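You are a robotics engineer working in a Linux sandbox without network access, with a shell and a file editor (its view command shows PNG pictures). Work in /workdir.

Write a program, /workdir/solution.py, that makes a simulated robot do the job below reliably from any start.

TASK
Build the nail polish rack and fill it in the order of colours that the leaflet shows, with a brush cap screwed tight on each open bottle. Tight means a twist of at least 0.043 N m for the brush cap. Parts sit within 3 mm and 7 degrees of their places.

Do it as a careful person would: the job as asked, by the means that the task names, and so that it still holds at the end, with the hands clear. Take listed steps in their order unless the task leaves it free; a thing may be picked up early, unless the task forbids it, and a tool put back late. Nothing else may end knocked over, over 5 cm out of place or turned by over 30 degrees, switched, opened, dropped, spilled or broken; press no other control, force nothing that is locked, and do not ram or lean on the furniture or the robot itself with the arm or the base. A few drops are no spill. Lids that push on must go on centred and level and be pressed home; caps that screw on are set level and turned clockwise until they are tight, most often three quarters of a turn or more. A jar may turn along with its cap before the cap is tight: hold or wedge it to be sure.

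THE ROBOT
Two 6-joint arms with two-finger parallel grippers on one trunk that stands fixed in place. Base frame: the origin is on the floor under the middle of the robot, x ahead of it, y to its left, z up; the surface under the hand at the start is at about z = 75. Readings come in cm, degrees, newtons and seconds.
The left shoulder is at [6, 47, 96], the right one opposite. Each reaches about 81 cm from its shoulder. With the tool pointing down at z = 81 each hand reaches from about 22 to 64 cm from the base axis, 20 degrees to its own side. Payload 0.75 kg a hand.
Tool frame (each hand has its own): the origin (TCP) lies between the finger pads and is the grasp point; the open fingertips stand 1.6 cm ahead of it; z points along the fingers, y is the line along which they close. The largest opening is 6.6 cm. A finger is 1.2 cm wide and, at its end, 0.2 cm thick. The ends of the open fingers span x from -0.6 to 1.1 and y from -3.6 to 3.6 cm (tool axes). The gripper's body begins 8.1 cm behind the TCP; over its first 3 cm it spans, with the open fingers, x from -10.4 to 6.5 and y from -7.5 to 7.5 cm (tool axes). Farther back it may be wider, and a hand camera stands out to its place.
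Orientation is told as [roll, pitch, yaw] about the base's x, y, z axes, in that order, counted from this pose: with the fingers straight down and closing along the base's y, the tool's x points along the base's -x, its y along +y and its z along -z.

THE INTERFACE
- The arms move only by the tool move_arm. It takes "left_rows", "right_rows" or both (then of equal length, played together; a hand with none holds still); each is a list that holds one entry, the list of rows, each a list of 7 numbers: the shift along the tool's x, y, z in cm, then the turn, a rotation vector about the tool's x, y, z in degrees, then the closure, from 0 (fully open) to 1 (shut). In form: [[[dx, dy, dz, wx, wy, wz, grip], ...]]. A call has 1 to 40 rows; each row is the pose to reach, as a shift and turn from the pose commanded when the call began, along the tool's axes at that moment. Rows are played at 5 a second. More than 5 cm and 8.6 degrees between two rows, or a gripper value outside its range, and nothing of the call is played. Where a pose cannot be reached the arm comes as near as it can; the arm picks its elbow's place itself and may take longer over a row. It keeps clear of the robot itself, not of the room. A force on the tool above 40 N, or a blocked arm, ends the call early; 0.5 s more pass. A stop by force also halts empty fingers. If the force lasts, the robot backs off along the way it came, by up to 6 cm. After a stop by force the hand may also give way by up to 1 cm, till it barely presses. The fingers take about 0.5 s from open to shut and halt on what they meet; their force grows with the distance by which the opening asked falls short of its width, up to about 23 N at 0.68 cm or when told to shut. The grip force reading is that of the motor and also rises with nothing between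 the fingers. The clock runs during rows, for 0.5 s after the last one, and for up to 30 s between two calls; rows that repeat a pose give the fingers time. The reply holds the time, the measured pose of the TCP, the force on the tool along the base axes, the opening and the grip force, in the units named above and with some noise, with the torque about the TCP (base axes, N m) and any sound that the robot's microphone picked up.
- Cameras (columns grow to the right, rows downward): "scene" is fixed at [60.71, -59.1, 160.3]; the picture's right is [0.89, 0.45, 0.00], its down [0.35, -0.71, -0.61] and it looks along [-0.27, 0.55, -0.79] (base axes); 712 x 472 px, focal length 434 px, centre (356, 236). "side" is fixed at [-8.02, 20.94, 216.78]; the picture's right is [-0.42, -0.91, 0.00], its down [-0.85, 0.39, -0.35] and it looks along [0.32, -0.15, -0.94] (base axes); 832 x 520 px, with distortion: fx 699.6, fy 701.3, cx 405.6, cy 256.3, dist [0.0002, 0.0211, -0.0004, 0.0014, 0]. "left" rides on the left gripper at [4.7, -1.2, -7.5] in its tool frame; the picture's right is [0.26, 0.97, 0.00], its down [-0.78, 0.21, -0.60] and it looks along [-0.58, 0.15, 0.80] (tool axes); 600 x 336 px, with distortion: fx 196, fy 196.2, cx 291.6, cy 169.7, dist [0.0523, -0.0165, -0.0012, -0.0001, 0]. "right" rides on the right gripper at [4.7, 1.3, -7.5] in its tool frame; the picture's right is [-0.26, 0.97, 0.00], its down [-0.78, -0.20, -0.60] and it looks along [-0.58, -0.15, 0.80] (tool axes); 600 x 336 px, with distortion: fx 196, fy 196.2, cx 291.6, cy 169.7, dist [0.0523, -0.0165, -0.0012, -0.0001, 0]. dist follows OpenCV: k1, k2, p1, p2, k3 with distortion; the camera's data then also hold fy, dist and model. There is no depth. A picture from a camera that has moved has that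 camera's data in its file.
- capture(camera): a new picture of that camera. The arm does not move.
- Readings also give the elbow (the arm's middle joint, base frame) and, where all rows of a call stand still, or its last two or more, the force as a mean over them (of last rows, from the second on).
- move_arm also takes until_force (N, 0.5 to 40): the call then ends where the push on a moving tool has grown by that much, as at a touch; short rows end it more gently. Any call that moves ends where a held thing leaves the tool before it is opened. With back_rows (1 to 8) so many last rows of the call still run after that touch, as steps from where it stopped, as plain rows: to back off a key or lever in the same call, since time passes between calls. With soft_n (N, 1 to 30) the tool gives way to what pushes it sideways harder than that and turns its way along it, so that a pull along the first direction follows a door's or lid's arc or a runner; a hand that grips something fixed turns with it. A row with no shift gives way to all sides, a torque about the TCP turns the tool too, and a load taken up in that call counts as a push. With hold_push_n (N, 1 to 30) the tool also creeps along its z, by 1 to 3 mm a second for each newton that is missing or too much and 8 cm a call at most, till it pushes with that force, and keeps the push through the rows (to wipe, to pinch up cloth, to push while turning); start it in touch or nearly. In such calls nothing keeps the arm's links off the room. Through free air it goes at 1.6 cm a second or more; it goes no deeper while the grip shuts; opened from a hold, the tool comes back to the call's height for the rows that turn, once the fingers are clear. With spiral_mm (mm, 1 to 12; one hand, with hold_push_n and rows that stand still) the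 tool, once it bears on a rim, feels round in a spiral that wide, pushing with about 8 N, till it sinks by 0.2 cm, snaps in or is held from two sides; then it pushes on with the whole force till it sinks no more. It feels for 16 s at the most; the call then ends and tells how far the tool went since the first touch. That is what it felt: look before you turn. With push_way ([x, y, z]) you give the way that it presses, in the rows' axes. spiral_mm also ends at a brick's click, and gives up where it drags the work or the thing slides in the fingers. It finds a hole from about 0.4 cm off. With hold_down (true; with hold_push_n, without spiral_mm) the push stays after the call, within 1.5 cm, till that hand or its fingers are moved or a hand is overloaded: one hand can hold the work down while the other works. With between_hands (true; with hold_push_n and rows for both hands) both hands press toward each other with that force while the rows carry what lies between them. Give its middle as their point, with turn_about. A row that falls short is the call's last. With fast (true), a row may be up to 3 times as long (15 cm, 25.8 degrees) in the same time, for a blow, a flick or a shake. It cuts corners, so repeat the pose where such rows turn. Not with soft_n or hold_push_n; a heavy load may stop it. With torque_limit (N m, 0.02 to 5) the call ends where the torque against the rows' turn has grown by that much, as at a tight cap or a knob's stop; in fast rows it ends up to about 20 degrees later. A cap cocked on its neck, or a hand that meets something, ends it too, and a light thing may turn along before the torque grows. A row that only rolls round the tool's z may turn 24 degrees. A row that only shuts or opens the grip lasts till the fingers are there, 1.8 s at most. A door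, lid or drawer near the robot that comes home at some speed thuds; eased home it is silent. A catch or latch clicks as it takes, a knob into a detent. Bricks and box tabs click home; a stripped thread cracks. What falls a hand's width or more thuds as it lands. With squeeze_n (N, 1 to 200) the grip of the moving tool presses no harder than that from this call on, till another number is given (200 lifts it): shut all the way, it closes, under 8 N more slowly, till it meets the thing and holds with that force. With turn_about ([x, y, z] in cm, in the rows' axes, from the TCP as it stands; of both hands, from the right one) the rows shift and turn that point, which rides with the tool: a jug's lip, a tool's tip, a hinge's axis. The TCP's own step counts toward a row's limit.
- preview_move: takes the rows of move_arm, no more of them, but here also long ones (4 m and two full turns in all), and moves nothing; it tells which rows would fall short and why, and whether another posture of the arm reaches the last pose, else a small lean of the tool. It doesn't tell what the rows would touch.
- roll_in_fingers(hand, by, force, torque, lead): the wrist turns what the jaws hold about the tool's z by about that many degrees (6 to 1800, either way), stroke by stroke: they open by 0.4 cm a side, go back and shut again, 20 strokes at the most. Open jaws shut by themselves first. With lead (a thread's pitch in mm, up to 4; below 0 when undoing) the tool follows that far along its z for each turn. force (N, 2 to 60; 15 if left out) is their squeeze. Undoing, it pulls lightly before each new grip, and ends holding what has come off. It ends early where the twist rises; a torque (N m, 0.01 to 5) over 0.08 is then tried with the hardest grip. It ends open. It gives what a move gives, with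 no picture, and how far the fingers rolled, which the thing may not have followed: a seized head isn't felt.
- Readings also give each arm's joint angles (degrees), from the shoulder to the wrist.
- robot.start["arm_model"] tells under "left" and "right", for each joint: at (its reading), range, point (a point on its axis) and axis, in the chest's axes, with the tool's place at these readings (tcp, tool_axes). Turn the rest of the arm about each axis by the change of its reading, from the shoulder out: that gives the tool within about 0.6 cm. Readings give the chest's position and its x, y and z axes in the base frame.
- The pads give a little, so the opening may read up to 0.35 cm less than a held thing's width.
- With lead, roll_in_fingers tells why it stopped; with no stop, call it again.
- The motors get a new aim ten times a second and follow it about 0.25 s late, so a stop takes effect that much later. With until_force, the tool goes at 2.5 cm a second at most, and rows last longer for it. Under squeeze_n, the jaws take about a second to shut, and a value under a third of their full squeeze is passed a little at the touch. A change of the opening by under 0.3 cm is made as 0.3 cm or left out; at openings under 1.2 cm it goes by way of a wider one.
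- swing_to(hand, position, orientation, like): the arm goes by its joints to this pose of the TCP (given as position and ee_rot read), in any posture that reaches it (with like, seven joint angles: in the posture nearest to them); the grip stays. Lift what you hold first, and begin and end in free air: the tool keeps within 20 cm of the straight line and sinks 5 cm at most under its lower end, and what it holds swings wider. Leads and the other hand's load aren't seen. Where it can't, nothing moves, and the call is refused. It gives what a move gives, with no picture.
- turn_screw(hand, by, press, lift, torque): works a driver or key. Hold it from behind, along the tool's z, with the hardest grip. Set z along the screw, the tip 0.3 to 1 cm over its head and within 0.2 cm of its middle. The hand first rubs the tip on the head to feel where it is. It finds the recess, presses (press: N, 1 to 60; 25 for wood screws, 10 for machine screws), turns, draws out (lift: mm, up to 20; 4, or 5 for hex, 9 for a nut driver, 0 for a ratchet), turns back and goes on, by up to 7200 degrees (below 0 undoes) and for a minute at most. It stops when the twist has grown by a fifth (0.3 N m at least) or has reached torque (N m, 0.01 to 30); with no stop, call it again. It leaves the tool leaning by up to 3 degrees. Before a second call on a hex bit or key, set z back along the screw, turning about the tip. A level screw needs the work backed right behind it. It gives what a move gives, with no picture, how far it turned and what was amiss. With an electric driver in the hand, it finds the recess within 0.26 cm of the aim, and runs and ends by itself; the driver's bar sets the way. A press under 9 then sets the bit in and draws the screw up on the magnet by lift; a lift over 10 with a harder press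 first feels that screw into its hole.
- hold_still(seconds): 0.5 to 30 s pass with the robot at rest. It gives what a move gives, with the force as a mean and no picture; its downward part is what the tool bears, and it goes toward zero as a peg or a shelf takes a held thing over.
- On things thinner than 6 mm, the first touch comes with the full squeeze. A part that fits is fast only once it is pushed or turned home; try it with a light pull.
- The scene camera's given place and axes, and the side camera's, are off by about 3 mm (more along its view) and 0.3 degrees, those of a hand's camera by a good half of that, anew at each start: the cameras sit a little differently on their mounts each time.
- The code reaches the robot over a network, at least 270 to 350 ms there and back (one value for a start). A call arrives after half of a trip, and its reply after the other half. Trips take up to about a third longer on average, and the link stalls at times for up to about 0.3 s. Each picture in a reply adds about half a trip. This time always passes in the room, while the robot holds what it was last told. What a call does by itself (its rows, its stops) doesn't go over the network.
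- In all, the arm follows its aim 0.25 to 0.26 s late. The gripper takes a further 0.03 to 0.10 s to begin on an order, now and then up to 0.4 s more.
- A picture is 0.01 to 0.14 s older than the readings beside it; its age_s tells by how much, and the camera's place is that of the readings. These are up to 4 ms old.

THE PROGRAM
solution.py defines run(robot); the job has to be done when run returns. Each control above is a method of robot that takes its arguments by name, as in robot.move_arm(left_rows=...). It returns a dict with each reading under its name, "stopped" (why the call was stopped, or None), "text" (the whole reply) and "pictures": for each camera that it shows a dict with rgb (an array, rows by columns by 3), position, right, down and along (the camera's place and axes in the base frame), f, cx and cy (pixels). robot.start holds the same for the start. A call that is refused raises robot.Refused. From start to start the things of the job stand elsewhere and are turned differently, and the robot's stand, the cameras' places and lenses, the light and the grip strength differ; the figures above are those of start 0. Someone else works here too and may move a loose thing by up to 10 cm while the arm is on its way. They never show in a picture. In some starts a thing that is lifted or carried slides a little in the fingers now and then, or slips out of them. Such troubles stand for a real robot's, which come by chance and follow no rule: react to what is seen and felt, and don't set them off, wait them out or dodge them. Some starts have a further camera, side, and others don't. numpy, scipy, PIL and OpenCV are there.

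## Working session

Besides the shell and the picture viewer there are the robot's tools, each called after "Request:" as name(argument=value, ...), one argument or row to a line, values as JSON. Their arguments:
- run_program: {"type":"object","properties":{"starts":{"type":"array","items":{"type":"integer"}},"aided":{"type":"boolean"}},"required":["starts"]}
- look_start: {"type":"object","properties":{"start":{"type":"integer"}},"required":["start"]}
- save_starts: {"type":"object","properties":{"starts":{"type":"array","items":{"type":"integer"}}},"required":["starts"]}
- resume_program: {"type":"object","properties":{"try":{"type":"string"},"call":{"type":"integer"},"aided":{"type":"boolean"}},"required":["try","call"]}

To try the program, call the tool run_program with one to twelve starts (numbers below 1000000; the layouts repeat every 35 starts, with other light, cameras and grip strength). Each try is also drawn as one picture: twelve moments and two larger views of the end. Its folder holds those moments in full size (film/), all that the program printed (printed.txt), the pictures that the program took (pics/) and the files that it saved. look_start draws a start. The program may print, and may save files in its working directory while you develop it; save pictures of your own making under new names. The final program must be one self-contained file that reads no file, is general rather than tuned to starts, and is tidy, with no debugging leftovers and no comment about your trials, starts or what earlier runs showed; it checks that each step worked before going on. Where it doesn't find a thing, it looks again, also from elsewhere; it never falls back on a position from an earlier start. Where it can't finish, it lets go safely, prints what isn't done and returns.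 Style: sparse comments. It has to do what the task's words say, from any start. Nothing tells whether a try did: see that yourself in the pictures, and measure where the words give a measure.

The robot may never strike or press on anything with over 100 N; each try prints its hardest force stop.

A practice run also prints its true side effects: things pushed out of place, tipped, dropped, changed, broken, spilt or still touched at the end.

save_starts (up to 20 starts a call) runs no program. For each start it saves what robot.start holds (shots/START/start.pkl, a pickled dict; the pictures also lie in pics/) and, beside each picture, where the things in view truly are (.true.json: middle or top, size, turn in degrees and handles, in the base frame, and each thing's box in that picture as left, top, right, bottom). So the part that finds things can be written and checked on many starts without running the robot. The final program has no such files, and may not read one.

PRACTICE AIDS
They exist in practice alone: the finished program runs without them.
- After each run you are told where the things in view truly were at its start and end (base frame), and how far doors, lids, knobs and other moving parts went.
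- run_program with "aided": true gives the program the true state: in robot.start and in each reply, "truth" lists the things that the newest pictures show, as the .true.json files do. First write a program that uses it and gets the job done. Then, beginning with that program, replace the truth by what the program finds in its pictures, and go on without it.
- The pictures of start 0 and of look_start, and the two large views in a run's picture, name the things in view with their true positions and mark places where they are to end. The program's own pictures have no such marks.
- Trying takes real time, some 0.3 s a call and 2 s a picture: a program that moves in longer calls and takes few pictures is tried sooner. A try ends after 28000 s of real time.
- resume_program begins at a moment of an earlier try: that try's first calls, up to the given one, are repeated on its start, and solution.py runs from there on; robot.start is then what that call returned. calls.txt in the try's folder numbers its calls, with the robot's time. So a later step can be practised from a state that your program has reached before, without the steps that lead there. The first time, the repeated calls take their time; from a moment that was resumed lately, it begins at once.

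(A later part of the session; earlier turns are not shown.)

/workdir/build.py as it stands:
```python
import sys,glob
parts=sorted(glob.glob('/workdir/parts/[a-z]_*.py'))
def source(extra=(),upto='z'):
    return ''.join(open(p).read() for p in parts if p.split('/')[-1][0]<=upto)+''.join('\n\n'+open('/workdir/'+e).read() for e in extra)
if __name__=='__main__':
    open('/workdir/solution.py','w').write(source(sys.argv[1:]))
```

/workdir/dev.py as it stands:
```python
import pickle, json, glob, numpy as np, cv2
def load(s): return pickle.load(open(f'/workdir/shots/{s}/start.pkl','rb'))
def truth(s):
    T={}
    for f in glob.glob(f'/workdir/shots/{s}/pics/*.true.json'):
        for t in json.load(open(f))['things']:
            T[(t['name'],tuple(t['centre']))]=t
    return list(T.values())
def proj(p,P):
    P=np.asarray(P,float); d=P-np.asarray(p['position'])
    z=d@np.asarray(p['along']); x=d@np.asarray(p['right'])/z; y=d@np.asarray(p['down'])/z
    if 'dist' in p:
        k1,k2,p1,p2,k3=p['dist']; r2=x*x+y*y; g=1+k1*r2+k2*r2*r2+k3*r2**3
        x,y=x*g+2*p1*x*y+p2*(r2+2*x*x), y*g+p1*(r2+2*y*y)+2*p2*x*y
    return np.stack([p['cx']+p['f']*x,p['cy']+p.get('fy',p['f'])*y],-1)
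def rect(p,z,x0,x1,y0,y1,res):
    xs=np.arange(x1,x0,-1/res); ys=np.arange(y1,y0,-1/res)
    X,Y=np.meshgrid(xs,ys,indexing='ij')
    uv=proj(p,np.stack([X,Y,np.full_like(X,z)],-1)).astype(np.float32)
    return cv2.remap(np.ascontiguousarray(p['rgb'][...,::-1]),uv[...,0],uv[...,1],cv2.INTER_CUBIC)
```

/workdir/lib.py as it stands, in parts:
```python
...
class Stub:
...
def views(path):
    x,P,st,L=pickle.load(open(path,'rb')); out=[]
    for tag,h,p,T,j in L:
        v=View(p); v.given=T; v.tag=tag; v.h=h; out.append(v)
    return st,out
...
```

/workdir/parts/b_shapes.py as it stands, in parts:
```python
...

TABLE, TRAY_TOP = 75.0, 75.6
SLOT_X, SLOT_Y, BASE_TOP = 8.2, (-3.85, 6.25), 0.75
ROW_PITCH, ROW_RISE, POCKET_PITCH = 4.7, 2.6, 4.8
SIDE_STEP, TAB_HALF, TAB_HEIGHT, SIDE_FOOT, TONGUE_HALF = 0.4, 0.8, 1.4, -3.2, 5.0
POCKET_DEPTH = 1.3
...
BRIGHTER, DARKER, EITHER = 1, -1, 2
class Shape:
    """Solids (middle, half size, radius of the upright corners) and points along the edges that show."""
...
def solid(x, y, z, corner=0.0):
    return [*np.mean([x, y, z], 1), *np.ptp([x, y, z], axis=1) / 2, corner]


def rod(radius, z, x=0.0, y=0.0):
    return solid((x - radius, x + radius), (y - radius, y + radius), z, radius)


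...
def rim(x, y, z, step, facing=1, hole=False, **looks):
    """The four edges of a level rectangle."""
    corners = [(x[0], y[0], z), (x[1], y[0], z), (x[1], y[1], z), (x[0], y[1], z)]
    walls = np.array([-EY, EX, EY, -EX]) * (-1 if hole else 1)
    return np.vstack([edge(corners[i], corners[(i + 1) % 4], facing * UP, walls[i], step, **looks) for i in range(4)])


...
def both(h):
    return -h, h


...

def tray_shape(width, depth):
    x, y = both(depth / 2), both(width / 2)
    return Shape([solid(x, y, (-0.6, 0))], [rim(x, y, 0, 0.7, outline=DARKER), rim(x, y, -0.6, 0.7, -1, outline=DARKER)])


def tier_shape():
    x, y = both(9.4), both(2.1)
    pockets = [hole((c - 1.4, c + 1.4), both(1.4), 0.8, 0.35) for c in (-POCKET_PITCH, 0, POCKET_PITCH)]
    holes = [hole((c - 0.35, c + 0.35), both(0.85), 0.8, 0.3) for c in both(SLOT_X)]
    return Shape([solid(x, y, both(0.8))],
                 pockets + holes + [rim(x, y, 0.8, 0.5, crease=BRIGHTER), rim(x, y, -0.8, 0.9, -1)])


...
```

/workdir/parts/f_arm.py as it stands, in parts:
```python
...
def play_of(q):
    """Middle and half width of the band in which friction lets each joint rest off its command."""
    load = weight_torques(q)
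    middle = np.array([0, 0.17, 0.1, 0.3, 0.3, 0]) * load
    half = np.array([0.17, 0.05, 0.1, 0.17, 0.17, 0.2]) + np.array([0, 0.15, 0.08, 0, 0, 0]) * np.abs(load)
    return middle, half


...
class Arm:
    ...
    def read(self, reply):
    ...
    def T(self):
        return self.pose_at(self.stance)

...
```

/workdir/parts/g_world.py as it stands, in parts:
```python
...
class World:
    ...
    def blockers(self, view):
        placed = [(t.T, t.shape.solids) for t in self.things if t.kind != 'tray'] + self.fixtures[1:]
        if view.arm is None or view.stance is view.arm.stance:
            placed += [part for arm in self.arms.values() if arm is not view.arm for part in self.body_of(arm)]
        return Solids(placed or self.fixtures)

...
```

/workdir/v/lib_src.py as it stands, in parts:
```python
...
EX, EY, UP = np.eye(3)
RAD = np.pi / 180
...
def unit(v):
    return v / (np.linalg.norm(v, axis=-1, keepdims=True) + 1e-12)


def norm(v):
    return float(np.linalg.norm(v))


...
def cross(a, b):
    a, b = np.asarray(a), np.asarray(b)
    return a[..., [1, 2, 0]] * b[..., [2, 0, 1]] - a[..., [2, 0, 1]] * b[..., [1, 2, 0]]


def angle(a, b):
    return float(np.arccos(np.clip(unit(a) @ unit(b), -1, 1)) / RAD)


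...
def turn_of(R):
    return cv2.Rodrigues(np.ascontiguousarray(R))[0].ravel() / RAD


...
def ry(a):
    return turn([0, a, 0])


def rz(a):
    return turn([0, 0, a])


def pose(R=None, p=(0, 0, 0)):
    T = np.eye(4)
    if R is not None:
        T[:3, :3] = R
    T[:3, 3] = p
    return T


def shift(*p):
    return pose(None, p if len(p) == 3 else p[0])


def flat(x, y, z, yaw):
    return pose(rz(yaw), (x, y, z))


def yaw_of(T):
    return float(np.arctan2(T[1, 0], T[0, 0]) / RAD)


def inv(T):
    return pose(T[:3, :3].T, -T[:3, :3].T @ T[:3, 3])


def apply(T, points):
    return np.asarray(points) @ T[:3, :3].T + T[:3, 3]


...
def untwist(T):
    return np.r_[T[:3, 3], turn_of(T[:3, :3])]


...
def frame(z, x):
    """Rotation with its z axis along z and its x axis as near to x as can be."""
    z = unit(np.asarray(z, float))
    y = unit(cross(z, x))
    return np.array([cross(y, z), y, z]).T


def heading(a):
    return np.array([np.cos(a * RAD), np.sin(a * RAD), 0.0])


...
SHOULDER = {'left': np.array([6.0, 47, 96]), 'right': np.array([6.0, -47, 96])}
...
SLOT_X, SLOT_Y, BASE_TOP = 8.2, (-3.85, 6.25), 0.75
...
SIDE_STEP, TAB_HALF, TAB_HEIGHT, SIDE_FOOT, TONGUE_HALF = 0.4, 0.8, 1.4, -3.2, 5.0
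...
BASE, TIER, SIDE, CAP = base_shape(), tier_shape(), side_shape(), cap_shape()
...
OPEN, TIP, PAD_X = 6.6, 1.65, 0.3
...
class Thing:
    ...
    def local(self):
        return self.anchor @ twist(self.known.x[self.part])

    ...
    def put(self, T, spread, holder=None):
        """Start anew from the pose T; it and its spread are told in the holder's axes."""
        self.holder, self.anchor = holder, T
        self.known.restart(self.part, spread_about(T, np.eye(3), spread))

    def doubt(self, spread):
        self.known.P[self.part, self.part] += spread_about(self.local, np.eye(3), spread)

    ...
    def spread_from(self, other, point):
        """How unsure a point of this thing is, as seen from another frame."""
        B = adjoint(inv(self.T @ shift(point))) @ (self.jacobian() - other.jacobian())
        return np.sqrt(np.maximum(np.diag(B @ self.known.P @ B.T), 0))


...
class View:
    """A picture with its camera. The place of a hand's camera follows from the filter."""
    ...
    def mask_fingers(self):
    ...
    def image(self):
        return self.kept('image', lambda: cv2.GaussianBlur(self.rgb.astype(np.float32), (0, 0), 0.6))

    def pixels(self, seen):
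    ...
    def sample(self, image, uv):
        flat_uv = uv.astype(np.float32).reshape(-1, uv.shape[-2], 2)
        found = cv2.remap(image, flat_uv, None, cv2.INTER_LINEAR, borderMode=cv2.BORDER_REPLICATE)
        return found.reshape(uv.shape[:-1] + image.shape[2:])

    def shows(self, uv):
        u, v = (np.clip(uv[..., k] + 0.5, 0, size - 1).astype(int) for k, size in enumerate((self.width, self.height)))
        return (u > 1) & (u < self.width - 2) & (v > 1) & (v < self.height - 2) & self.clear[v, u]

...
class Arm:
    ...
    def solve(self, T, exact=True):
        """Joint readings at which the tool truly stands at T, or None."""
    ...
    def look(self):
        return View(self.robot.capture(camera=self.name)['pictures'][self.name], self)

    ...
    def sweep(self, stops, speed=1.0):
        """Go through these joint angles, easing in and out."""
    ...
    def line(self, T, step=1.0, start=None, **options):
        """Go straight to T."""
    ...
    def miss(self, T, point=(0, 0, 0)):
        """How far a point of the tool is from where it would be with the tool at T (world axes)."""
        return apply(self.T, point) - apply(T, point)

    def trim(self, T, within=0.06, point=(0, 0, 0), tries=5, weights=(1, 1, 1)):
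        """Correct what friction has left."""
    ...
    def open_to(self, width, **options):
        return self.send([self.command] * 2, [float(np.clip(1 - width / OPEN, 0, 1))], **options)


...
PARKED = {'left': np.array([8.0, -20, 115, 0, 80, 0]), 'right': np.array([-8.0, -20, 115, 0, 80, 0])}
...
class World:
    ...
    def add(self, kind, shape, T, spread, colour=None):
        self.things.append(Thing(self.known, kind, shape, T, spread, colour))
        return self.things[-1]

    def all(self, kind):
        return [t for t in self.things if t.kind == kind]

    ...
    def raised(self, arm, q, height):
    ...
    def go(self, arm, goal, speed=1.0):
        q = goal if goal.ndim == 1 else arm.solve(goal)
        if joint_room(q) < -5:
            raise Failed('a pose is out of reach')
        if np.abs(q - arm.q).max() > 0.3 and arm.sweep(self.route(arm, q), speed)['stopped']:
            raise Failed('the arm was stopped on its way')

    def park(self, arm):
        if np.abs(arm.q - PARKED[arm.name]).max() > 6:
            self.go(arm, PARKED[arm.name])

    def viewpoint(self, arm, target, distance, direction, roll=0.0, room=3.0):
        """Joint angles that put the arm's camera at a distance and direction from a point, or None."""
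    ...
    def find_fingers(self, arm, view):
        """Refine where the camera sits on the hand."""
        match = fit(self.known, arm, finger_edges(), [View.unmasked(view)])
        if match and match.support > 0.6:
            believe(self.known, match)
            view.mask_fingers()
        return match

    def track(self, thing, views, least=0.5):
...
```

View /workdir/v/a.png

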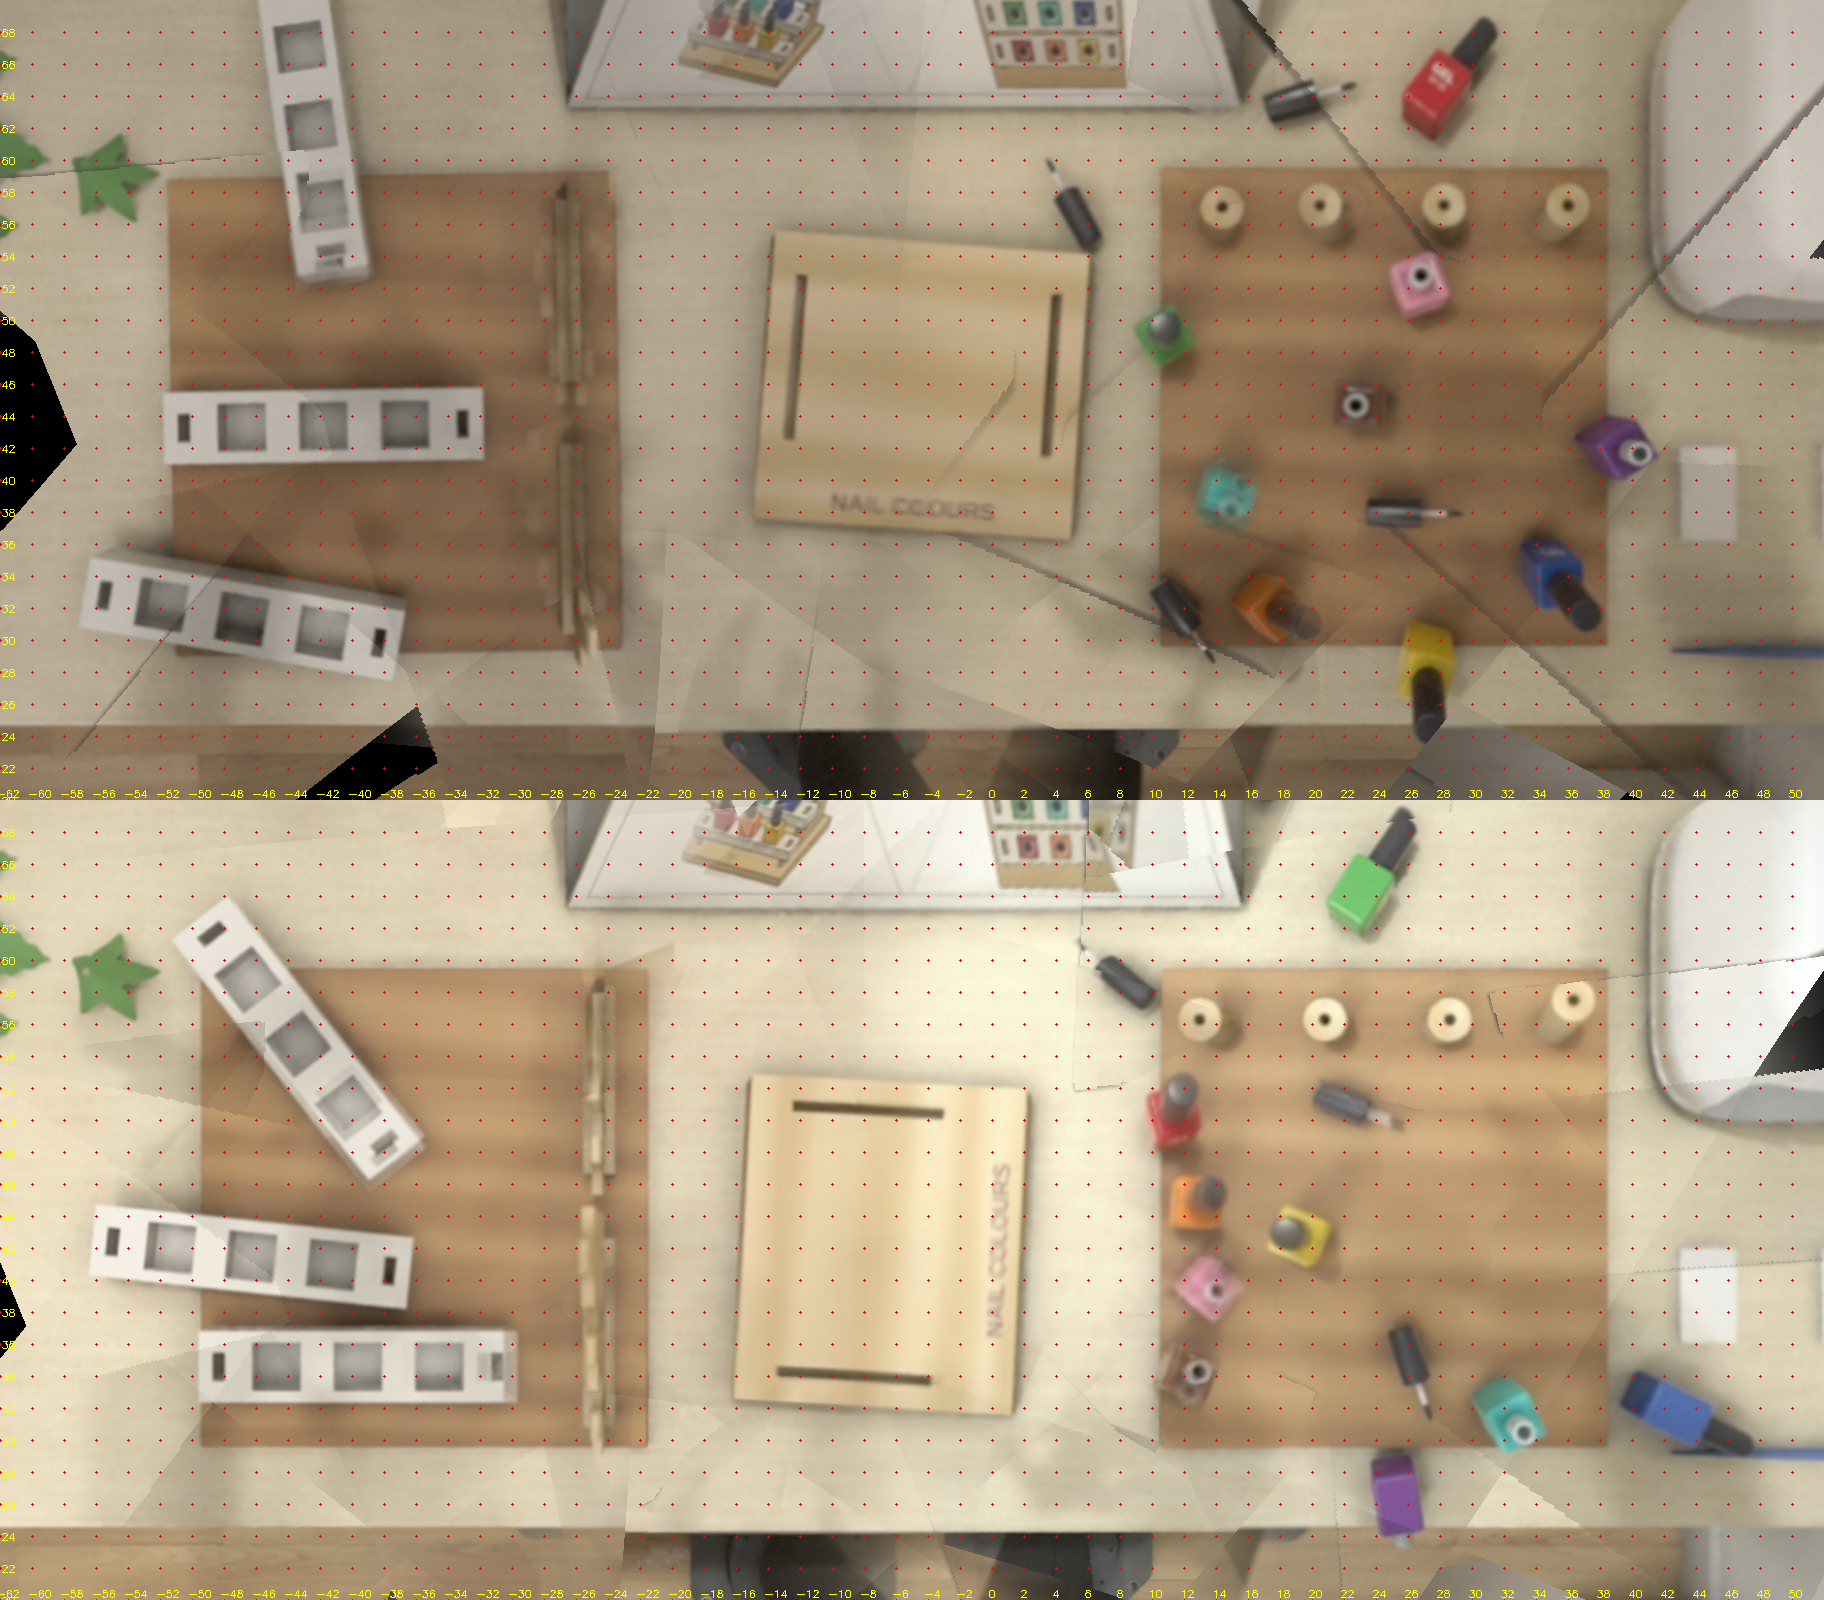

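```bash
cd /workdir && python3 - <<'E'
s=open('parts/b_shapes.py').read()
s=s.replace("0.4, 0.8, 1.4, -3.2, 5.0","0.42, 0.8, 1.3, -3.22, 5.0")
a=s.index('def tray_shape'); b=s.index('def tier_shape')
s=s[:a]+'''def tray_shape(fittings):
    x, y = both(TRAY_HALF[0]), both(TRAY_HALF[1])
    return Shape([solid(x, y, (-0.6, 0)), *fittings],
                 [rim(x, y, 0, 0.7, outline=DARKER), rim(x, y, -0.6, 0.7, -1, outline=DARKER)])


'''+s[b:]
s=s.replace("TABLE, TRAY_TOP = 75.0, 75.6","TABLE, TRAY_TOP, TRAY_HALF = 75.0, 75.6, (15.0, 14.0)")
s+='''HOLDERS = [(x, -11.4) for x in both(7.6)]
TRAY = {'left': tray_shape([solid((x - 5.8, x + 5.8), (y + 0.35 * s, y + s), (0, 1.1)) for x, y in HOLDERS for s in (-1, 1)]),
        'right': tray_shape([rod(1.25, (0, 3.0), 11.3, y) for y in (-10.5, -3.5, 3.5, 10.5)])}
'''
open('parts/b_shapes.py','w').write(s)
s=open('parts/f_arm.py').read()
s=s.replace("[0, 0.17, 0.1, 0.3, 0.3, 0]","[0, 0.17, 0.1, 2.0, 0.8, 0]")
open('parts/f_arm.py','w').write(s)
s=open('parts/g_world.py').read()
s=s.replace("for t in self.things if t.kind != 'tray'] + self.fixtures[1:]","for t in self.things] + self.fixtures[1:]")
open('parts/g_world.py','w').write(s)
E
cat > parts/h_find.py <<'E'


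# ---------------------------------------------------------------- finding flat things

class Plan:
    """A square map of one level plane."""

    def __init__(self, middle, reach, z, cell):
        self.middle, self.z, self.cell, self.half = np.array(middle[:2], float), z, cell, int(reach / cell)
        steps = np.arange(-self.half, self.half + 1) * cell
        y, x = np.meshgrid(steps, steps)
        self.points = np.dstack([x + middle[0], y + middle[1], np.full_like(x, z)])

    def shown(self, view, image):
        """The image laid on the map, and how good the view of each cell is."""
        seen = apply(inv(view.T), self.points)
        uv = view.pixels(seen)
        far = np.linalg.norm(seen, axis=2)
        usable = view.shows(uv) & (seen[..., 2] > 0.45 * far)
        return view.sample(image, uv), usable * ((view.T[2, 3] - self.z) / far) ** 6 * (view.focal[0] / far) ** 2

    def slopes(self, views, blur):
        total, weight = np.zeros(self.points.shape[:2] + (2,)), 1e-6
        for view in views:
            light, good = self.shown(view, np.log(view.image.mean(2) + 15))
            good = cv2.erode(good, np.ones((5, 5)))
            slopes = np.dstack(np.gradient(cv2.GaussianBlur(light, (0, 0), blur / self.cell)))
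            total += np.clip(slopes * blur / self.cell / 0.08, -1, 1) * good[..., None]
            weight = weight + good
        return (total / weight[..., None]).astype(np.float32)


def scan(plan, slopes, rectangles, yaws, count=4):
    """Best places (score, pose) for a pattern of rectangles: x and y limits, how the inside compares, weight."""
    size, c = 2 * plan.half + 1, plan.half
    pad = int(max(np.abs([x + y for x, y, *_ in rectangles]).max(), 1) / plan.cell) + 2
    best, best_yaw = np.full((size, size), -np.inf, np.float32), np.zeros((size, size))
    total = sum(2 * (np.ptp(x) + np.ptp(y)) * w for x, y, _, w in rectangles) / plan.cell
    for yaw in yaws:
        R = rz(yaw)[:2, :2]
        back = np.c_[R.T, c - R.T @ (c, c)]
        turned = np.pad(cv2.warpAffine(slopes, back, (size, size), flags=cv2.WARP_INVERSE_MAP | cv2.INTER_LINEAR) @ R.astype(np.float32),
                        ((pad, pad), (pad, pad), (0, 0)))
        sums = {False: (turned[..., 0].cumsum(1), turned[..., 1].cumsum(0))}
        sums[True] = (np.abs(turned[..., 0]).cumsum(1), np.abs(turned[..., 1]).cumsum(0))
        score = 0
        for x, y, sense, weight in rectangles:
            (x0, x1), (y0, y1) = (np.round(np.array(k) / plan.cell).astype(int) + pad for k in (x, y))
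            across, along = sums[sense == EITHER]

            def at(image, i, j):
                return image[i:i + size, j:j + size]
            low = at(across, x0, y1) - at(across, x0, y0) + at(along, x1, y0) - at(along, x0, y0)
            high = at(across, x1, y1) - at(across, x1, y0) + at(along, x1, y1) - at(along, x0, y1)
            score = score + weight * (low + high if sense == EITHER else sense * (low - high))
        score = cv2.warpAffine(np.float32(score / total), back, (size, size))
        best_yaw[score > best] = yaw
        best = np.maximum(best, score)
    found = []
    for _ in range(count):
        i, j = np.unravel_index(best.argmax(), best.shape)
        found.append((float(best[i, j]), pose(rz(best_yaw[i, j]), plan.points[i, j])))
        cv2.circle(best, (int(j), int(i)), int(2.5 / plan.cell), -np.inf, -1)
    return found


BASE_PATTERN = [((s - 0.6, s + 0.6), SLOT_Y, DARKER, 1.0) for s in both(SLOT_X)] + [(both(10), both(8.8), EITHER, 0.3)]
TRAY_PATTERN = [(both(TRAY_HALF[0]), both(TRAY_HALF[1]), DARKER, 1.0)]
TIER_PATTERN = [((c - 1.4, c + 1.4), both(1.4), DARKER, 1.0) for c in (-POCKET_PITCH, 0, POCKET_PITCH)]
TIER_PATTERN += [((c - 0.4, c + 0.4), both(0.85), DARKER, 1.0) for c in both(SLOT_X)] + [(both(9.4), both(2.1), BRIGHTER, 0.5)]
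E
cat > t.py <<'E'
from lib import *
for s in (0,23):
    st,V=views(f'runs/007_start{s}/views.pkl'); W=World(Stub(st))
    for v in V:
        v.arm=W.arms[v.h]; v.opening=6.6; v.mask_fingers(); v.arm=None
    def show(n,F): print(n,[(round(s,2),T[:2,3].round(1).tolist(),round(yaw_of(T))) for s,T in F],'%.2f s'%(time.time()-t))
    for vs in ([V[0]],[View(st['pictures']['scene'])]):
        t=time.time(); p=Plan((44,0),34,76.5,.4); show('base',scan(p,p.slopes(vs,.4),BASE_PATTERN,range(0,360,4)))
        for y in(35,-25):
            t=time.time(); p=Plan((44,y),36,75.6,.5); show('tray',scan(p,p.slopes(vs,.6),TRAY_PATTERN,range(-15,16,3),2))
    t=time.time(); p=Plan((44,40),34,77.2,.3); show('tier',scan(p,p.slopes([v for v in V if v.h=='left' and v.tag=='cal'],.3),TIER_PATTERN,range(0,180,3),7))
E
python3 t.py
cat > src/harness.py <<'E'
import pickle, os, io, time, traceback
np.set_printoptions(precision=2, suppress=True, linewidth=200)
LOGF = None
def log(*a):
    global LOGF
    if LOGF is None: LOGF = open('log.txt', 'w')
    print(*[('%.2f' % x if isinstance(x, float) else x) for x in a], file=LOGF, flush=True)
def registry():
    r = {k: v for k, v in globals().items() if isinstance(v, (type, Shape)) and getattr(v, '__module__', __name__) == Shape.__module__}
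    for k, d in globals().items():
        if isinstance(d, dict) and not k.startswith('_'):
            r.update({f'{k}[{j}]': v for j, v in d.items() if isinstance(v, Shape)})
    return r
class Counted:
    def __init__(s, robot, n=0): s.r = robot; s.n = n; s.start = robot.start; s.Refused = robot.Refused; s.truth = robot.start.get('truth'); s.time = 0; s.last = None
    def __getattr__(s, k):
        f = getattr(s.r, k)
        def call(**a):
            s.n += 1; r = f(**a); s.last = r; s.time = r.get('time', s.time)
            if r.get('truth'): s.truth = r['truth']
            if r.get('stopped'): log('   #%d stopped:' % s.n, r['stopped'])
            for l in r['text'].split('\n'):
                if 'sound' in l or 'heard' in l: log('   #%d' % s.n, l)
            return r
        return call
def dump(obj, path):
    reg = {id(v): k for k, v in registry().items()}
    class P(pickle.Pickler):
        def persistent_id(s, o):
            if isinstance(o, (Counted,)): return 'robot'
            return reg.get(id(o))
    with open(path, 'wb') as f: P(f).dump(obj)
def undump(path, robot):
    reg = dict(registry(), robot=robot)
    class U(pickle.Unpickler):
        def persistent_load(s, k): return reg[k]
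    return U(open(path, 'rb')).load()
def checkpoint(W, name):
    dump(W, 'ck_%04d.pkl' % W.robot.n); log('== ck', W.robot.n, name, 't=%.0f' % W.robot.time, 'cpu=%.0f' % time.process_time())
def resumed(robot):
    if robot.start.get('time', 1) == 0: return None
    d, n = open('/workdir/resume.txt').read().split()
    return undump('/workdir/runs/%s/ck_%04d.pkl' % (d, int(n)), Counted(robot, int(n)))
E
```

```text
base [(0.62, [45.6, 4.4], -92), (0.59, [48.0, 4.0], 84), (0.51, [42.8, 4.4], -92), (0.44, [56.4, -8.4], -148)] 0.14 s
tray [(0.26, [44.0, 37.0], 0), (0.21, [49.5, 37.0], 0)] 0.02 s
tray [(0.37, [44.0, -17.5], 0), (0.37, [44.5, -23.5], 0)] 0.02 s
base [(0.77, [45.6, 4.8], -92), (0.75, [48.4, 4.4], 84), (0.54, [55.6, -14.0], 92), (0.54, [51.2, 4.4], 84)] 0.14 s
tray [(0.77, [44.0, 37.0], 0), (0.57, [44.5, 39.5], 0)] 0.02 s
tray [(0.93, [45.0, -24.5], 0), (0.54, [45.0, -18.5], 0)] 0.02 s
tier [(0.92, [43.4, 41.5], 90), (0.81, [32.3, 46.3], 81), (0.8, [61.7, 42.1], 9), (0.59, [43.7, 36.7], 90), (0.58, [43.4, 46.0], 90), (0.57, [57.5, 41.5], 9), (0.54, [32.9, 50.8], 81)] 0.25 s
base [(0.64, [42.0, 7.2], 0), (0.61, [42.4, 9.6], 180), (0.52, [42.0, 4.4], 0), (0.5, [61.2, -13.6], 36)] 0.14 s
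tray [(0.33, [45.0, 36.0], 0), (0.21, [39.5, 35.0], 0)] 0.02 s
tray [(0.38, [43.5, -23.5], 0), (0.3, [37.0, -22.5], -3)] 0.02 s
base [(0.76, [42.0, 6.8], 0), (0.72, [42.0, 10.0], 180), (0.59, [42.0, 4.0], 0), (0.51, [42.0, 12.8], 180)] 0.15 s
tray [(0.82, [44.5, 35.0], 0), (0.47, [52.0, 34.5], -3)] 0.02 s
tray [(0.53, [44.5, -24.5], 0), (0.49, [44.5, -15.0], -3)] 0.02 s
tier [(1.08, [54.8, 43.0], 39), (0.95, [35.0, 39.4], 90), (0.9, [41.6, 45.7], 84), (0.65, [51.2, 40.0], 39), (0.65, [58.4, 45.7], 36), (0.59, [35.0, 44.2], 90), (0.52, [41.0, 41.2], 84)] 0.29 s
```

```bash
cd /workdir && cat > src/xc.py <<'E'
def tpose(t): return flat(*t['centre'],t['yaw'])
def get(W,n): return [t for t in W.robot.truth if t['name']==n]
def see(W,arms,things,tag=''):
    V=[a.look() for a in arms]; o=[]
    for t in things:
        m=W.track(t,V)
        if m: o.append('%s b%.1f n%d s%.2f x%.0f%s'%(t.kind,m.blur,m.total,m.support,m.surprise,'' if m.taken else ' NO'))
    log('#%d'%W.robot.n,tag,*o); return V
def setup(robot):
    W=World(Counted(robot)); B=get(W,'polish rack base')[0]
    base=W.base=W.add('base',BASE,flat(*B['centre'][:2],75.75,B['yaw']),(.3,.3,.02,.03,.03,1))
    for t in get(W,'pocket tier'): W.add('tier',TIER,tpose(t),(.2,.2,.2,3,3,1))
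    for t in get(W,'stepped side'): W.add('side',SIDE,tpose(t),(.2,.2,.1,1,1,1))
    W.truth0=W.robot.truth
    for t in get(W,'polish bottle'): W.fixtures.append((shift(t['centre']),np.array([rod(1.9,(-3,3.6))])))
    W.fixtures.append((shift(base.at[0]+17,base.at[1],75),np.array([solid((0,20),both(24),(0,28))])))
    vs=[View(robot.start['pictures']['scene'])]
    for h,y in(('left',33),('right',-28)):
        p=Plan((44,base.at[1]+y),28,75.6,.5); W.add('tray',TRAY[h],scan(p,p.slopes(vs,.6),TRAY_PATTERN,range(-6,7,3),1)[0][1],(1,1,.02,.03,.03,2))
    for a in W.arms.values(): a.sweep([W.raised(a,a.q,6),PARKED[a.name]])
    for h,a in W.arms.items():
        sy=1 if h=='left' else -1; home=lambda p,k:UP+k*unit((SHOULDER[h]-p)*(1,1,0)); tray=base.at+(0,sy*30,0); n=0
        for p,d,k,rolls in((base.at,32,.5,(0,70,140)),((base.at+tray)/2,30,0,(120,-130)),(base.at,24,.8,(-100,-30)),(tray,28,0,(-40,40,130))):
            for r in rolls:
                q=W.viewpoint(a,p,d,home(p,k),r)
                if q is None: continue
                W.go(a,q); v,=see(W,[a],[base]+W.all('tray')+W.all('tier')+W.all('side'),'cal'); n+=1
                if n<4: W.find_fingers(a,v)
        W.park(a)
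    for t in W.things: log(t.kind,t.at,yaw_of(t.T))
    checkpoint(W,'calibrated'); return W
def state(a,T=None):
    r=a.robot.last; h=a.name
    return 'miss %s e %s F %s w %.2f g %.0f'%(None if T is None else np.r_[a.miss(T),turn_of(a.T[:3,:3]@T[:3,:3].T)],a.q-a.command,r.get(h+'_mean force',r[h+'_ft_force']),a.width,r[h+'_grasp_force'])
E
cat > src/x2.py <<'E'
def run(robot):
    W=resumed(robot) or setup(robot); a=W.arms['left']; base=W.base
    def grasp(tilt=20,y=-2.5,depth=.75):
        R=ry(0)@frame(np.array([0,np.sin(tilt*RAD),-np.cos(tilt*RAD)]),-EY)
        return pose(R,(-9.265,y,BASE_TOP-depth))@shift(-PAD_X,0,-TIP)
    G=grasp(15)
    W.go(a,shift(0,0,4)@base.T@G); a.open_to(1.95); see(W,[a],[base]); 
    T=shift(0,0,1.2)@base.T@G; a.line(T); log('line',state(a,T)); see(W,[a],[base]); T=shift(0,0,1.2)@base.T@G
    for k in range(4): a.trim(T,.04,tries=1); log('trim',state(a,T))
    T=base.T@G; a.line(T,.4); log('down',state(a,T)); see(W,[a],[base])
    a.open_to(0); log('shut',state(a,T)); see(W,[a],[base]); checkpoint(W,'pinched')
    B=base.T
    for name,Bn in(('pull',shift(-9,0,0)@B),('turn',shift(-9,0,0)@B@pose(rz(25))),('back',shift(-9,-2,0)@B@pose(rz(0)))):
        G=inv(base.T)@a.T; T=Bn@G; T[2,3]=a.T[2,3]; a.line(T,.6); log(name,state(a,T)); base.put(a.T@inv(G),(1,1,.1,.5,.5,8)); see(W,[a],[base]+W.all('tray'))
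        log('   want',Bn[:3,3],yaw_of(Bn),'est',base.at,yaw_of(base.T),'true',[(t['centre'],t['yaw'],t['tilt']) for t in get(W,'polish rack base')])
    a.open_to(1.95); a.line(shift(0,0,4)@a.T); W.park(a)
E
python3 build.py src/harness.py src/xc.py src/x2.py
```

```text
(no output)
```

Request:
run_program(
  starts=[0],
  aided=true,
)

```text
start 0: the program ran to its end; ended at 142 s after 63 calls; force stops 0; side effects: none; picture: runs/008_start0/film.png
truly, at the start (base frame, cm): polish rack base middle [45.8, 4.4, 75.7], turned -94.0 degrees; stepped side middle [36.7, 26.3, 80.1], turned -89.0 degrees; stepped side middle [51.9, 26.5, 80.1], turned -89.0 degrees; pocket tier middle [32.2, 46.2, 76.4], turned -100.0 degrees; pocket tier middle [43.6, 41.4, 76.4], turned -89.0 degrees; pocket tier middle [61.9, 42.1, 76.3], turned 9.0 degrees; polish bottle middle [64.7, -28.7, 76.3], turned -128.0 degrees; polish bottle middle [32.4, -16.6, 79.1], turned -138.0 degrees; polish bottle middle [29.7, -27.0, 79.1], turned -17.0 degrees; polish bottle middle [48.7, -10.7, 79.1], turned 122.0 degrees; polish bottle middle [39.3, -14.2, 78.0], turned 162.0 degrees; polish bottle middle [34.9, -34.3, 79.1], turned 93.0 degrees; polish bottle middle [42.3, -38.0, 78.0], turned 32.0 degrees; polish bottle middle [51.6, -26.6, 78.0], turned -70.0 degrees; polish bottle middle [44.8, -23.2, 78.0], turned -4.0 degrees; brush cap middle [57.3, -4.9, 75.9], turned 126.0 degrees
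truly, at the end (base frame, cm): polish rack base middle [36.9, 2.5, 75.7], turned -91.0 degrees; stepped side middle [36.7, 26.3, 80.1], turned -89.0 degrees; stepped side middle [51.9, 26.5, 80.1], turned -89.0 degrees; pocket tier middle [32.2, 46.2, 76.4], turned -100.0 degrees; pocket tier middle [43.6, 41.4, 76.4], turned -89.0 degrees; pocket tier middle [61.9, 42.1, 76.3], turned 9.0 degrees; polish bottle middle [64.7, -28.7, 76.3], turned -128.0 degrees; polish bottle middle [32.4, -16.6, 79.1], turned -138.0 degrees; polish bottle middle [29.7, -27.0, 79.1], turned -17.0 degrees; polish bottle middle [48.7, -10.7, 79.1], turned 122.0 degrees; polish bottle middle [39.3, -14.2, 78.0], turned 162.0 degrees; polish bottle middle [34.9, -34.3, 79.1], turned 93.0 degrees; polish bottle middle [42.3, -38.0, 78.0], turned 32.0 degrees; polish bottle middle [51.6, -26.6, 78.0], turned -70.0 degrees; polish bottle middle [44.8, -23.2, 78.0], turned -4.0 degrees; brush cap middle [57.3, -4.9, 75.9], turned 126.0 degrees
```

```bash
cd /workdir && cut -c1-220 runs/008_start0/log.txt
```

```text
#4 cal base b18.2 n149 s0.83 x3 tray b9.6 n37 s1.00 x1 tray b4.1 n23 s0.96 x0 side b5.5 n24 s0.90 x1 side b3.6 n144 s0.75 x12
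#6 cal base b3.6 n167 s0.88 x4 tray b0.6 n41 s0.97 x3
#8 cal base b1.6 n163 s0.87 x0 tray b0.6 n14 s1.00 x0 NO tray b0.6 n29 s0.92 x1 tier b5.2 n33 s1.00 x0 side b0.8 n38 s0.96 x1 side b0.4 n62 s0.79 x1
#10 cal base b1.4 n104 s0.93 x1 tray b0.7 n44 s0.96 x3 tray b0.5 n8 s1.00 x0 NO tier b2.9 n136 s0.99 x1 tier b0.8 n121 s0.98 x3 side b0.4 n36 s0.61 x8 side b0.3 n105 s0.66 x3
#12 cal base b1.6 n112 s0.97 x1 tray b0.7 n45 s0.97 x0 tier b0.4 n95 s1.00 x0 tier b0.3 n122 s0.99 x1 tier b2.2 n39 s0.97 x1 side b0.3 n71 s0.55 x8 side b0.2 n65 s0.62 x0
#14 cal base b1.2 n170 s0.80 x0 tray b0.8 n18 s1.00 x2 tray b0.4 n34 s0.96 x1 side b0.7 n26 s0.41 x0 NO
#16 cal base b1.6 n83 s1.00 x0 tray b0.6 n49 s0.94 x1 tier b0.5 n186 s1.00 x1 tier b0.3 n93 s0.99 x2 tier b0.8 n141 s0.98 x1 side b0.4 n58 s0.76 x1 side b0.4 n28 s0.58 x6
#18 cal base b0.9 n73 s0.97 x0 tray b0.6 n64 s0.97 x1 tier b0.3 n33 s1.00 x1 tier b0.3 n191 s1.00 x1 tier b0.3 n23 s1.00 x0 side b0.3 n58 s0.49 x5 NO side b0.3 n87 s0.77 x26
#20 cal base b0.8 n18 s0.88 x0 tray b0.6 n50 s0.97 x0 tier b0.4 n72 s0.99 x0 tier b0.2 n184 s1.00 x0 tier b0.3 n79 s0.90 x0 side b0.2 n86 s0.63 x6 side b0.3 n80 s0.74 x8
#23 cal base b18.9 n154 s0.88 x1 tray b0.6 n17 s0.97 x1 tray b0.6 n37 s0.92 x7 tier b0.3 n66 s0.88 x1 side b0.2 n71 s0.81 x0
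#25 cal base b3.8 n145 s0.88 x1 tray b0.7 n28 s0.98 x1 tray b0.5 n37 s0.89 x2 tier b0.3 n35 s0.92 x2 tier b0.3 n68 s0.95 x1 side b0.3 n50 s0.76 x0 side b0.2 n70 s0.78 x0
#27 cal base b1.8 n152 s0.88 x0 tray b0.4 n32 s0.98 x1 tray b0.3 n25 s0.94 x1 side b0.4 n32 s0.74 x5 side b0.3 n16 s0.84 x1
#29 cal base b1.6 n106 s0.84 x0 tray b0.5 n54 s0.98 x1
#31 cal base b1.3 n130 s0.87 x0 tray b0.5 n15 s1.00 x1 tray b0.5 n56 s0.94 x2 side b0.3 n40 s0.72 x4
#33 cal base b1.3 n187 s0.87 x1 tray b0.4 n23 s0.98 x0 tray b0.6 n17 s1.00 x0 tier b0.3 n42 s0.99 x5 tier b0.4 n8 s0.64 x0 NO side b0.2 n53 s0.67 x0 side b0.2 n20 s0.97 x1
#35 cal base b0.9 n182 s0.88 x1 tray b0.3 n29 s0.97 x1 tier b0.4 n4 s0.85 x0 NO tier b0.3 n15 s0.90 x0 tier b0.2 n39 s0.81 x0 side b0.2 n58 s0.68 x1 side b0.2 n81 s0.73 x0
#37 cal base b1.3 n95 s0.97 x1 tray b0.6 n70 s1.00 x1
#39 cal base b1.4 n126 s0.92 x0 tray b0.5 n57 s0.97 x0
#41 cal base b1.4 n10 s0.83 x0 NO tray b0.9 n59 s0.93 x0
base [45.79  4.4  75.75] -94.16
tier [32.15 46.24 76.44] -99.87
tier [43.55 41.38 76.49] -89.10
tier [61.9  42.16 76.3 ] 8.68
side [36.68 26.16 80.08] -87.97
side [51.89 26.51 80.05] -89.49
tray [44.13 37.42 75.6 ] 0.89
tray [ 44.52 -24.54  75.6 ] -0.02
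== ck 42 calibrated t=104 cpu=2
#45  base b1.7 n82 s0.97 x0
line miss [ 0.01 -0.06 -0.23 -0.01 -0.23  0.04] e [-0.27  0.23 -0.   -0.35  0.29  0.18] F [-4.0, 3.7, 3.3] w 1.97 g 0
#47  base b0.6 n54 s0.96 x0
trim miss [-0.16  0.06 -0.29  0.15  0.63 -0.12] e [-0.11  2.56  0.6  -0.89  0.08  0.81] F [-2.1, 0.3, -7.1] w 1.97 g 0
trim miss [ 0.01  0.04 -0.03  0.17 -0.01  0.18] e [ 0.14  2.65 -0.04 -0.97  0.53  0.82] F [9.4, -9.3, -5.9] w 1.97 g 0
trim miss [-0.01 -0.02 -0.    0.08 -0.12  0.26] e [-0.24  2.69 -0.09 -0.39  0.6  -0.05] F [5.9, -8.3, -5.8] w 1.97 g 0
trim miss [-0.01 -0.02 -0.    0.08 -0.12  0.26] e [-0.24  2.69 -0.09 -0.39  0.6  -0.05] F [5.9, -8.3, -5.8] w 1.97 g 0
down miss [-0.03 -0.09  0.4  -0.11 -0.02  0.11] e [-0.24  0.23 -0.06 -0.53  0.29  0.2 ] F [-1.4, 1.1, 10.1] w 1.90 g 0
#52  base b0.5 n51 s0.97 x1
shut miss [ 0.02 -0.06  0.35 -0.2  -0.12  0.06] e [-0.18  0.29 -0.   -0.46  0.02  0.19] F [-1.76, 0.16, 11.67] w 1.43 g 23
#54  base b0.4 n24 s0.94 x9
== ck 54 pinched t=121 cpu=2
pull miss [ 0.3  -0.1  -0.11 -0.34  0.02  0.76] e [ 0.15  2.19 -0.01 -0.35  0.25  0.18] F [10.4, -8.6, -4.4] w 1.46 g 22
#56  base b24.4 n24 s0.90 x1 tray b1.4 n13 s0.92 x2 NO
   want [36.79  4.4  75.75] -94.16 est [37.51  4.32 75.75] -92.54 true [([37.5, 4.3, 75.7], -93.0, 0)]
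turn miss [-0.25  0.05 -0.01  0.17 -0.1  -1.8 ] e [ 0.15  0.2   0.55 -0.11 -0.14  0.18] F [-3.2, 10.3, 4.2] w 1.46 g 23
#58  base b24.0 n22 s0.92 x0 tray b1.0 n22 s0.91 x1
   want [36.79  4.4  75.75] -69.16 est [36.09  4.04 75.7 ] -72.63 true [([36.1, 4.1, 75.7], -73.0, 0)]
back miss [-0.36  0.15 -0.16  0.02  0.64  1.41] e [-0.15  0.21  0.56 -0.05  0.24 -0.18] F [-7.9, 9.0, 5.7] w 1.46 g 23
#60  base b24.1 n23 s0.89 x4 tray b1.3 n12 s1.00 x0 NO
   want [36.79  2.4  75.75] -94.16 est [36.86  2.68 75.61] -91.27 true [([36.8, 2.7, 75.7], -91.0, 0)]
```

```bash
cd /workdir && cat >> src/xc.py <<'E'
def tilted(tilt,towards,closing):
    """tool rotation: pointing down, leaning so that it points along +towards; y along closing"""
    z=-UP*np.cos(tilt*RAD)+np.asarray(towards,float)*np.sin(tilt*RAD); return frame(z,cross(closing,z))
def tip_at(R,p): return pose(R,p)@shift(-PAD_X,0,-TIP)
def tru(W,name,near):
    L=get(W,name)
    if not L: return None
    t=min(L,key=lambda t:norm(np.array(t['centre'])-near)); return t['centre'],t['yaw'],t['tilt']
def pick(W,a,t,G,opening,lift=3,squeeze=200,spread=(.15,.05,.15,1.5,3,1.5)):
    W.go(a,shift(0,0,5)@t.T@G); a.open_to(opening); see(W,[a],[t],'pre')
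    a.line(shift(0,0,1.5)@t.T@G); see(W,[a],[t],'near'); T=t.T@G
    a.line(T,.5); log('down',state(a,T)); a.trim(T,.12,tries=2); log('trim',state(a,T))
    L=inv(a.T)@t.T; a.open_to(0,squeeze_n=squeeze); log('shut',state(a,T)); L[1,3]=inv(G)[1,3]
    t.put(L,spread,a); a.held=t; T=shift(0,0,lift)@a.T; a.line(T,.5); log('lift',state(a,T)); see(W,[a],[t],'held'); log('in hand',untwist(t.local@G),t.spread_from(a,(0,0,0)))
def observer(W,b,p,ideal,dist=(20,25,30)):
    best=None
    for d in dist:
        for az in range(0,360,20):
            for el in(25,35,50):
                dv=heading(az)*np.cos(el*RAD)+UP*np.sin(el*RAD); c=angle(dv,ideal)+d*2
                if best and c>best[0]: continue
                for r in(0,180,90,-90):
                    q=W.viewpoint(b,p,d,dv,r,3)
                    if q is not None: best=(c,q); break
    W.go(b,best[1])
E
cat > src/x3.py <<'E'
def run(robot):
    W=resumed(robot); a=W.arms['left']; b=W.arms['right']; base=W.base
    Bn=flat(34,4,75.75,-90); G=inv(base.T)@a.T; T=Bn@G; T[2,3]=a.T[2,3]; a.line(T,.6); base.put(flat(*(a.T@inv(G))[:2,3],75.75,yaw_of(a.T@inv(G))),(1,1,.02,.03,.03,4))
    a.open_to(1.95); a.line(shift(0,0,5)@a.T); a.open_to(6.6); see(W,[a],[base]+W.all('tray'))
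    s=min(W.all('side'),key=lambda t:t.at[0]); goal=shift(-SLOT_X,1.2,BASE_TOP-SIDE_FOOT)
    G=tip_at(tilted(15,EY,EX),(0,0.3,-1.8)); log(a.solve(s.T@G),a.solve(base.T@goal@G)); s.doubt((.1,.1,.1,1,1,1))
    pick(W,a,s,G,2.4); log('true',tru(W,'stepped side',s.at),s.at,yaw_of(s.T))
    T=lambda h:shift(0,0,h)@base.T@goal@inv(s.local)
    W.go(a,T(4)); see(W,[a],[base,s]); log('spread',s.spread_from(base,(0,0,-4.4)),untwist(s.local@G))
    observer(W,b,s.at,(0,-1,.5)); see(W,[a,b],[base,s]); log('spread',s.spread_from(base,(0,0,-4.4)),untwist(s.local@G))
    a.line(T(1.8),.4); log('hover',state(a,T(1.8))); see(W,[a,b],[base,s]); log('spread',s.spread_from(base,(0,0,-4.4)),untwist(s.local@G)); log('true',tru(W,'stepped side',s.at),s.at,yaw_of(s.T))
    W.s,W.goal=s,goal; checkpoint(W,'hover')
    rel=lambda:untwist(inv(base.T@goal)@s.T@shift(0,0,-4.4))+(0,0,4.4,0,0,0)
    for k in range(3):
        h=rel()[2]-.1; a.trim(T(h),.04,tries=1); log('trim',rel(),state(a))
    for h in(.8,.3,-.2,-1,-2):
        a.line(T(h),.3,free=False,start=T(h+.5)); log('down',h,rel(),state(a))
    s.doubt((.1,.1,.3,2,3,1)); base.doubt((.2,.2,0,0,0,1)); see(W,[a,b],[base,s]); log(rel(),'true',tru(W,'stepped side',s.at),tru(W,'polish rack base',base.at))
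    a.line(T(0),.5); a.open_to(2.4); a.line(shift(0,0,7)@a.T); a.look(); log('true',tru(W,'stepped side',s.at),tru(W,'polish rack base',base.at))
E
python3 build.py src/harness.py src/xc.py src/x3.py; echo "008_start0 54" > resume.txt; sed -n 52,56p runs/008_start0/calls.txt | cut -c1-150
```

```text
52 119.0 s capture
53 120.6 s move_arm
54 121.0 s capture
55 125.2 s move_arm
56 125.6 s capture
```

Request:
resume_program(
  try="008_start0",
  call=54,
  aided=true,
)

```text
start 0: the program ran to its end; ended at 182 s after 37 calls; force stops 0; side effects: none; picture: runs/009_start0/film.png
truly, at the start (base frame, cm): polish rack base middle [45.8, 4.4, 75.7], turned -94.0 degrees; stepped side middle [36.7, 26.3, 80.1], turned -89.0 degrees; stepped side middle [51.9, 26.5, 80.1], turned -89.0 degrees; pocket tier middle [32.2, 46.2, 76.4], turned -100.0 degrees; pocket tier middle [43.6, 41.4, 76.4], turned -89.0 degrees; pocket tier middle [61.9, 42.1, 76.3], turned 9.0 degrees; polish bottle middle [64.7, -28.7, 76.3], turned -128.0 degrees; polish bottle middle [32.4, -16.6, 79.1], turned -138.0 degrees; polish bottle middle [29.7, -27.0, 79.1], turned -17.0 degrees; polish bottle middle [48.7, -10.7, 79.1], turned 122.0 degrees; polish bottle middle [39.3, -14.2, 78.0], turned 162.0 degrees; polish bottle middle [34.9, -34.3, 79.1], turned 93.0 degrees; polish bottle middle [42.3, -38.0, 78.0], turned 32.0 degrees; polish bottle middle [51.6, -26.6, 78.0], turned -70.0 degrees; polish bottle middle [44.8, -23.2, 78.0], turned -4.0 degrees; brush cap middle [57.3, -4.9, 75.9], turned 126.0 degrees
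truly, at the end (base frame, cm): polish rack base middle [34.6, 3.6, 75.7], turned -90.0 degrees; stepped side middle [35.8, 11.7, 79.9], turned -90.0 degrees; stepped side middle [51.8, 26.5, 80.1], turned -89.0 degrees; pocket tier middle [32.2, 46.2, 76.4], turned -100.0 degrees; pocket tier middle [43.5, 41.4, 76.4], turned -89.0 degrees; pocket tier middle [61.9, 42.1, 76.3], turned 9.0 degrees; polish bottle middle [64.7, -28.7, 76.3], turned -128.0 degrees; polish bottle middle [32.4, -16.6, 79.1], turned -138.0 degrees; polish bottle middle [29.7, -27.0, 79.1], turned -17.0 degrees; polish bottle middle [48.7, -10.7, 79.1], turned 122.0 degrees; polish bottle middle [39.3, -14.2, 78.0], turned 162.0 degrees; polish bottle middle [34.9, -34.3, 79.1], turned 93.0 degrees; polish bottle middle [42.3, -38.0, 78.0], turned 32.0 degrees; polish bottle middle [51.6, -26.6, 78.0], turned -70.0 degrees; polish bottle middle [44.8, -23.2, 78.0], turned -4.0 degrees; brush cap middle [57.3, -4.9, 75.9], turned 126.0 degrees
```

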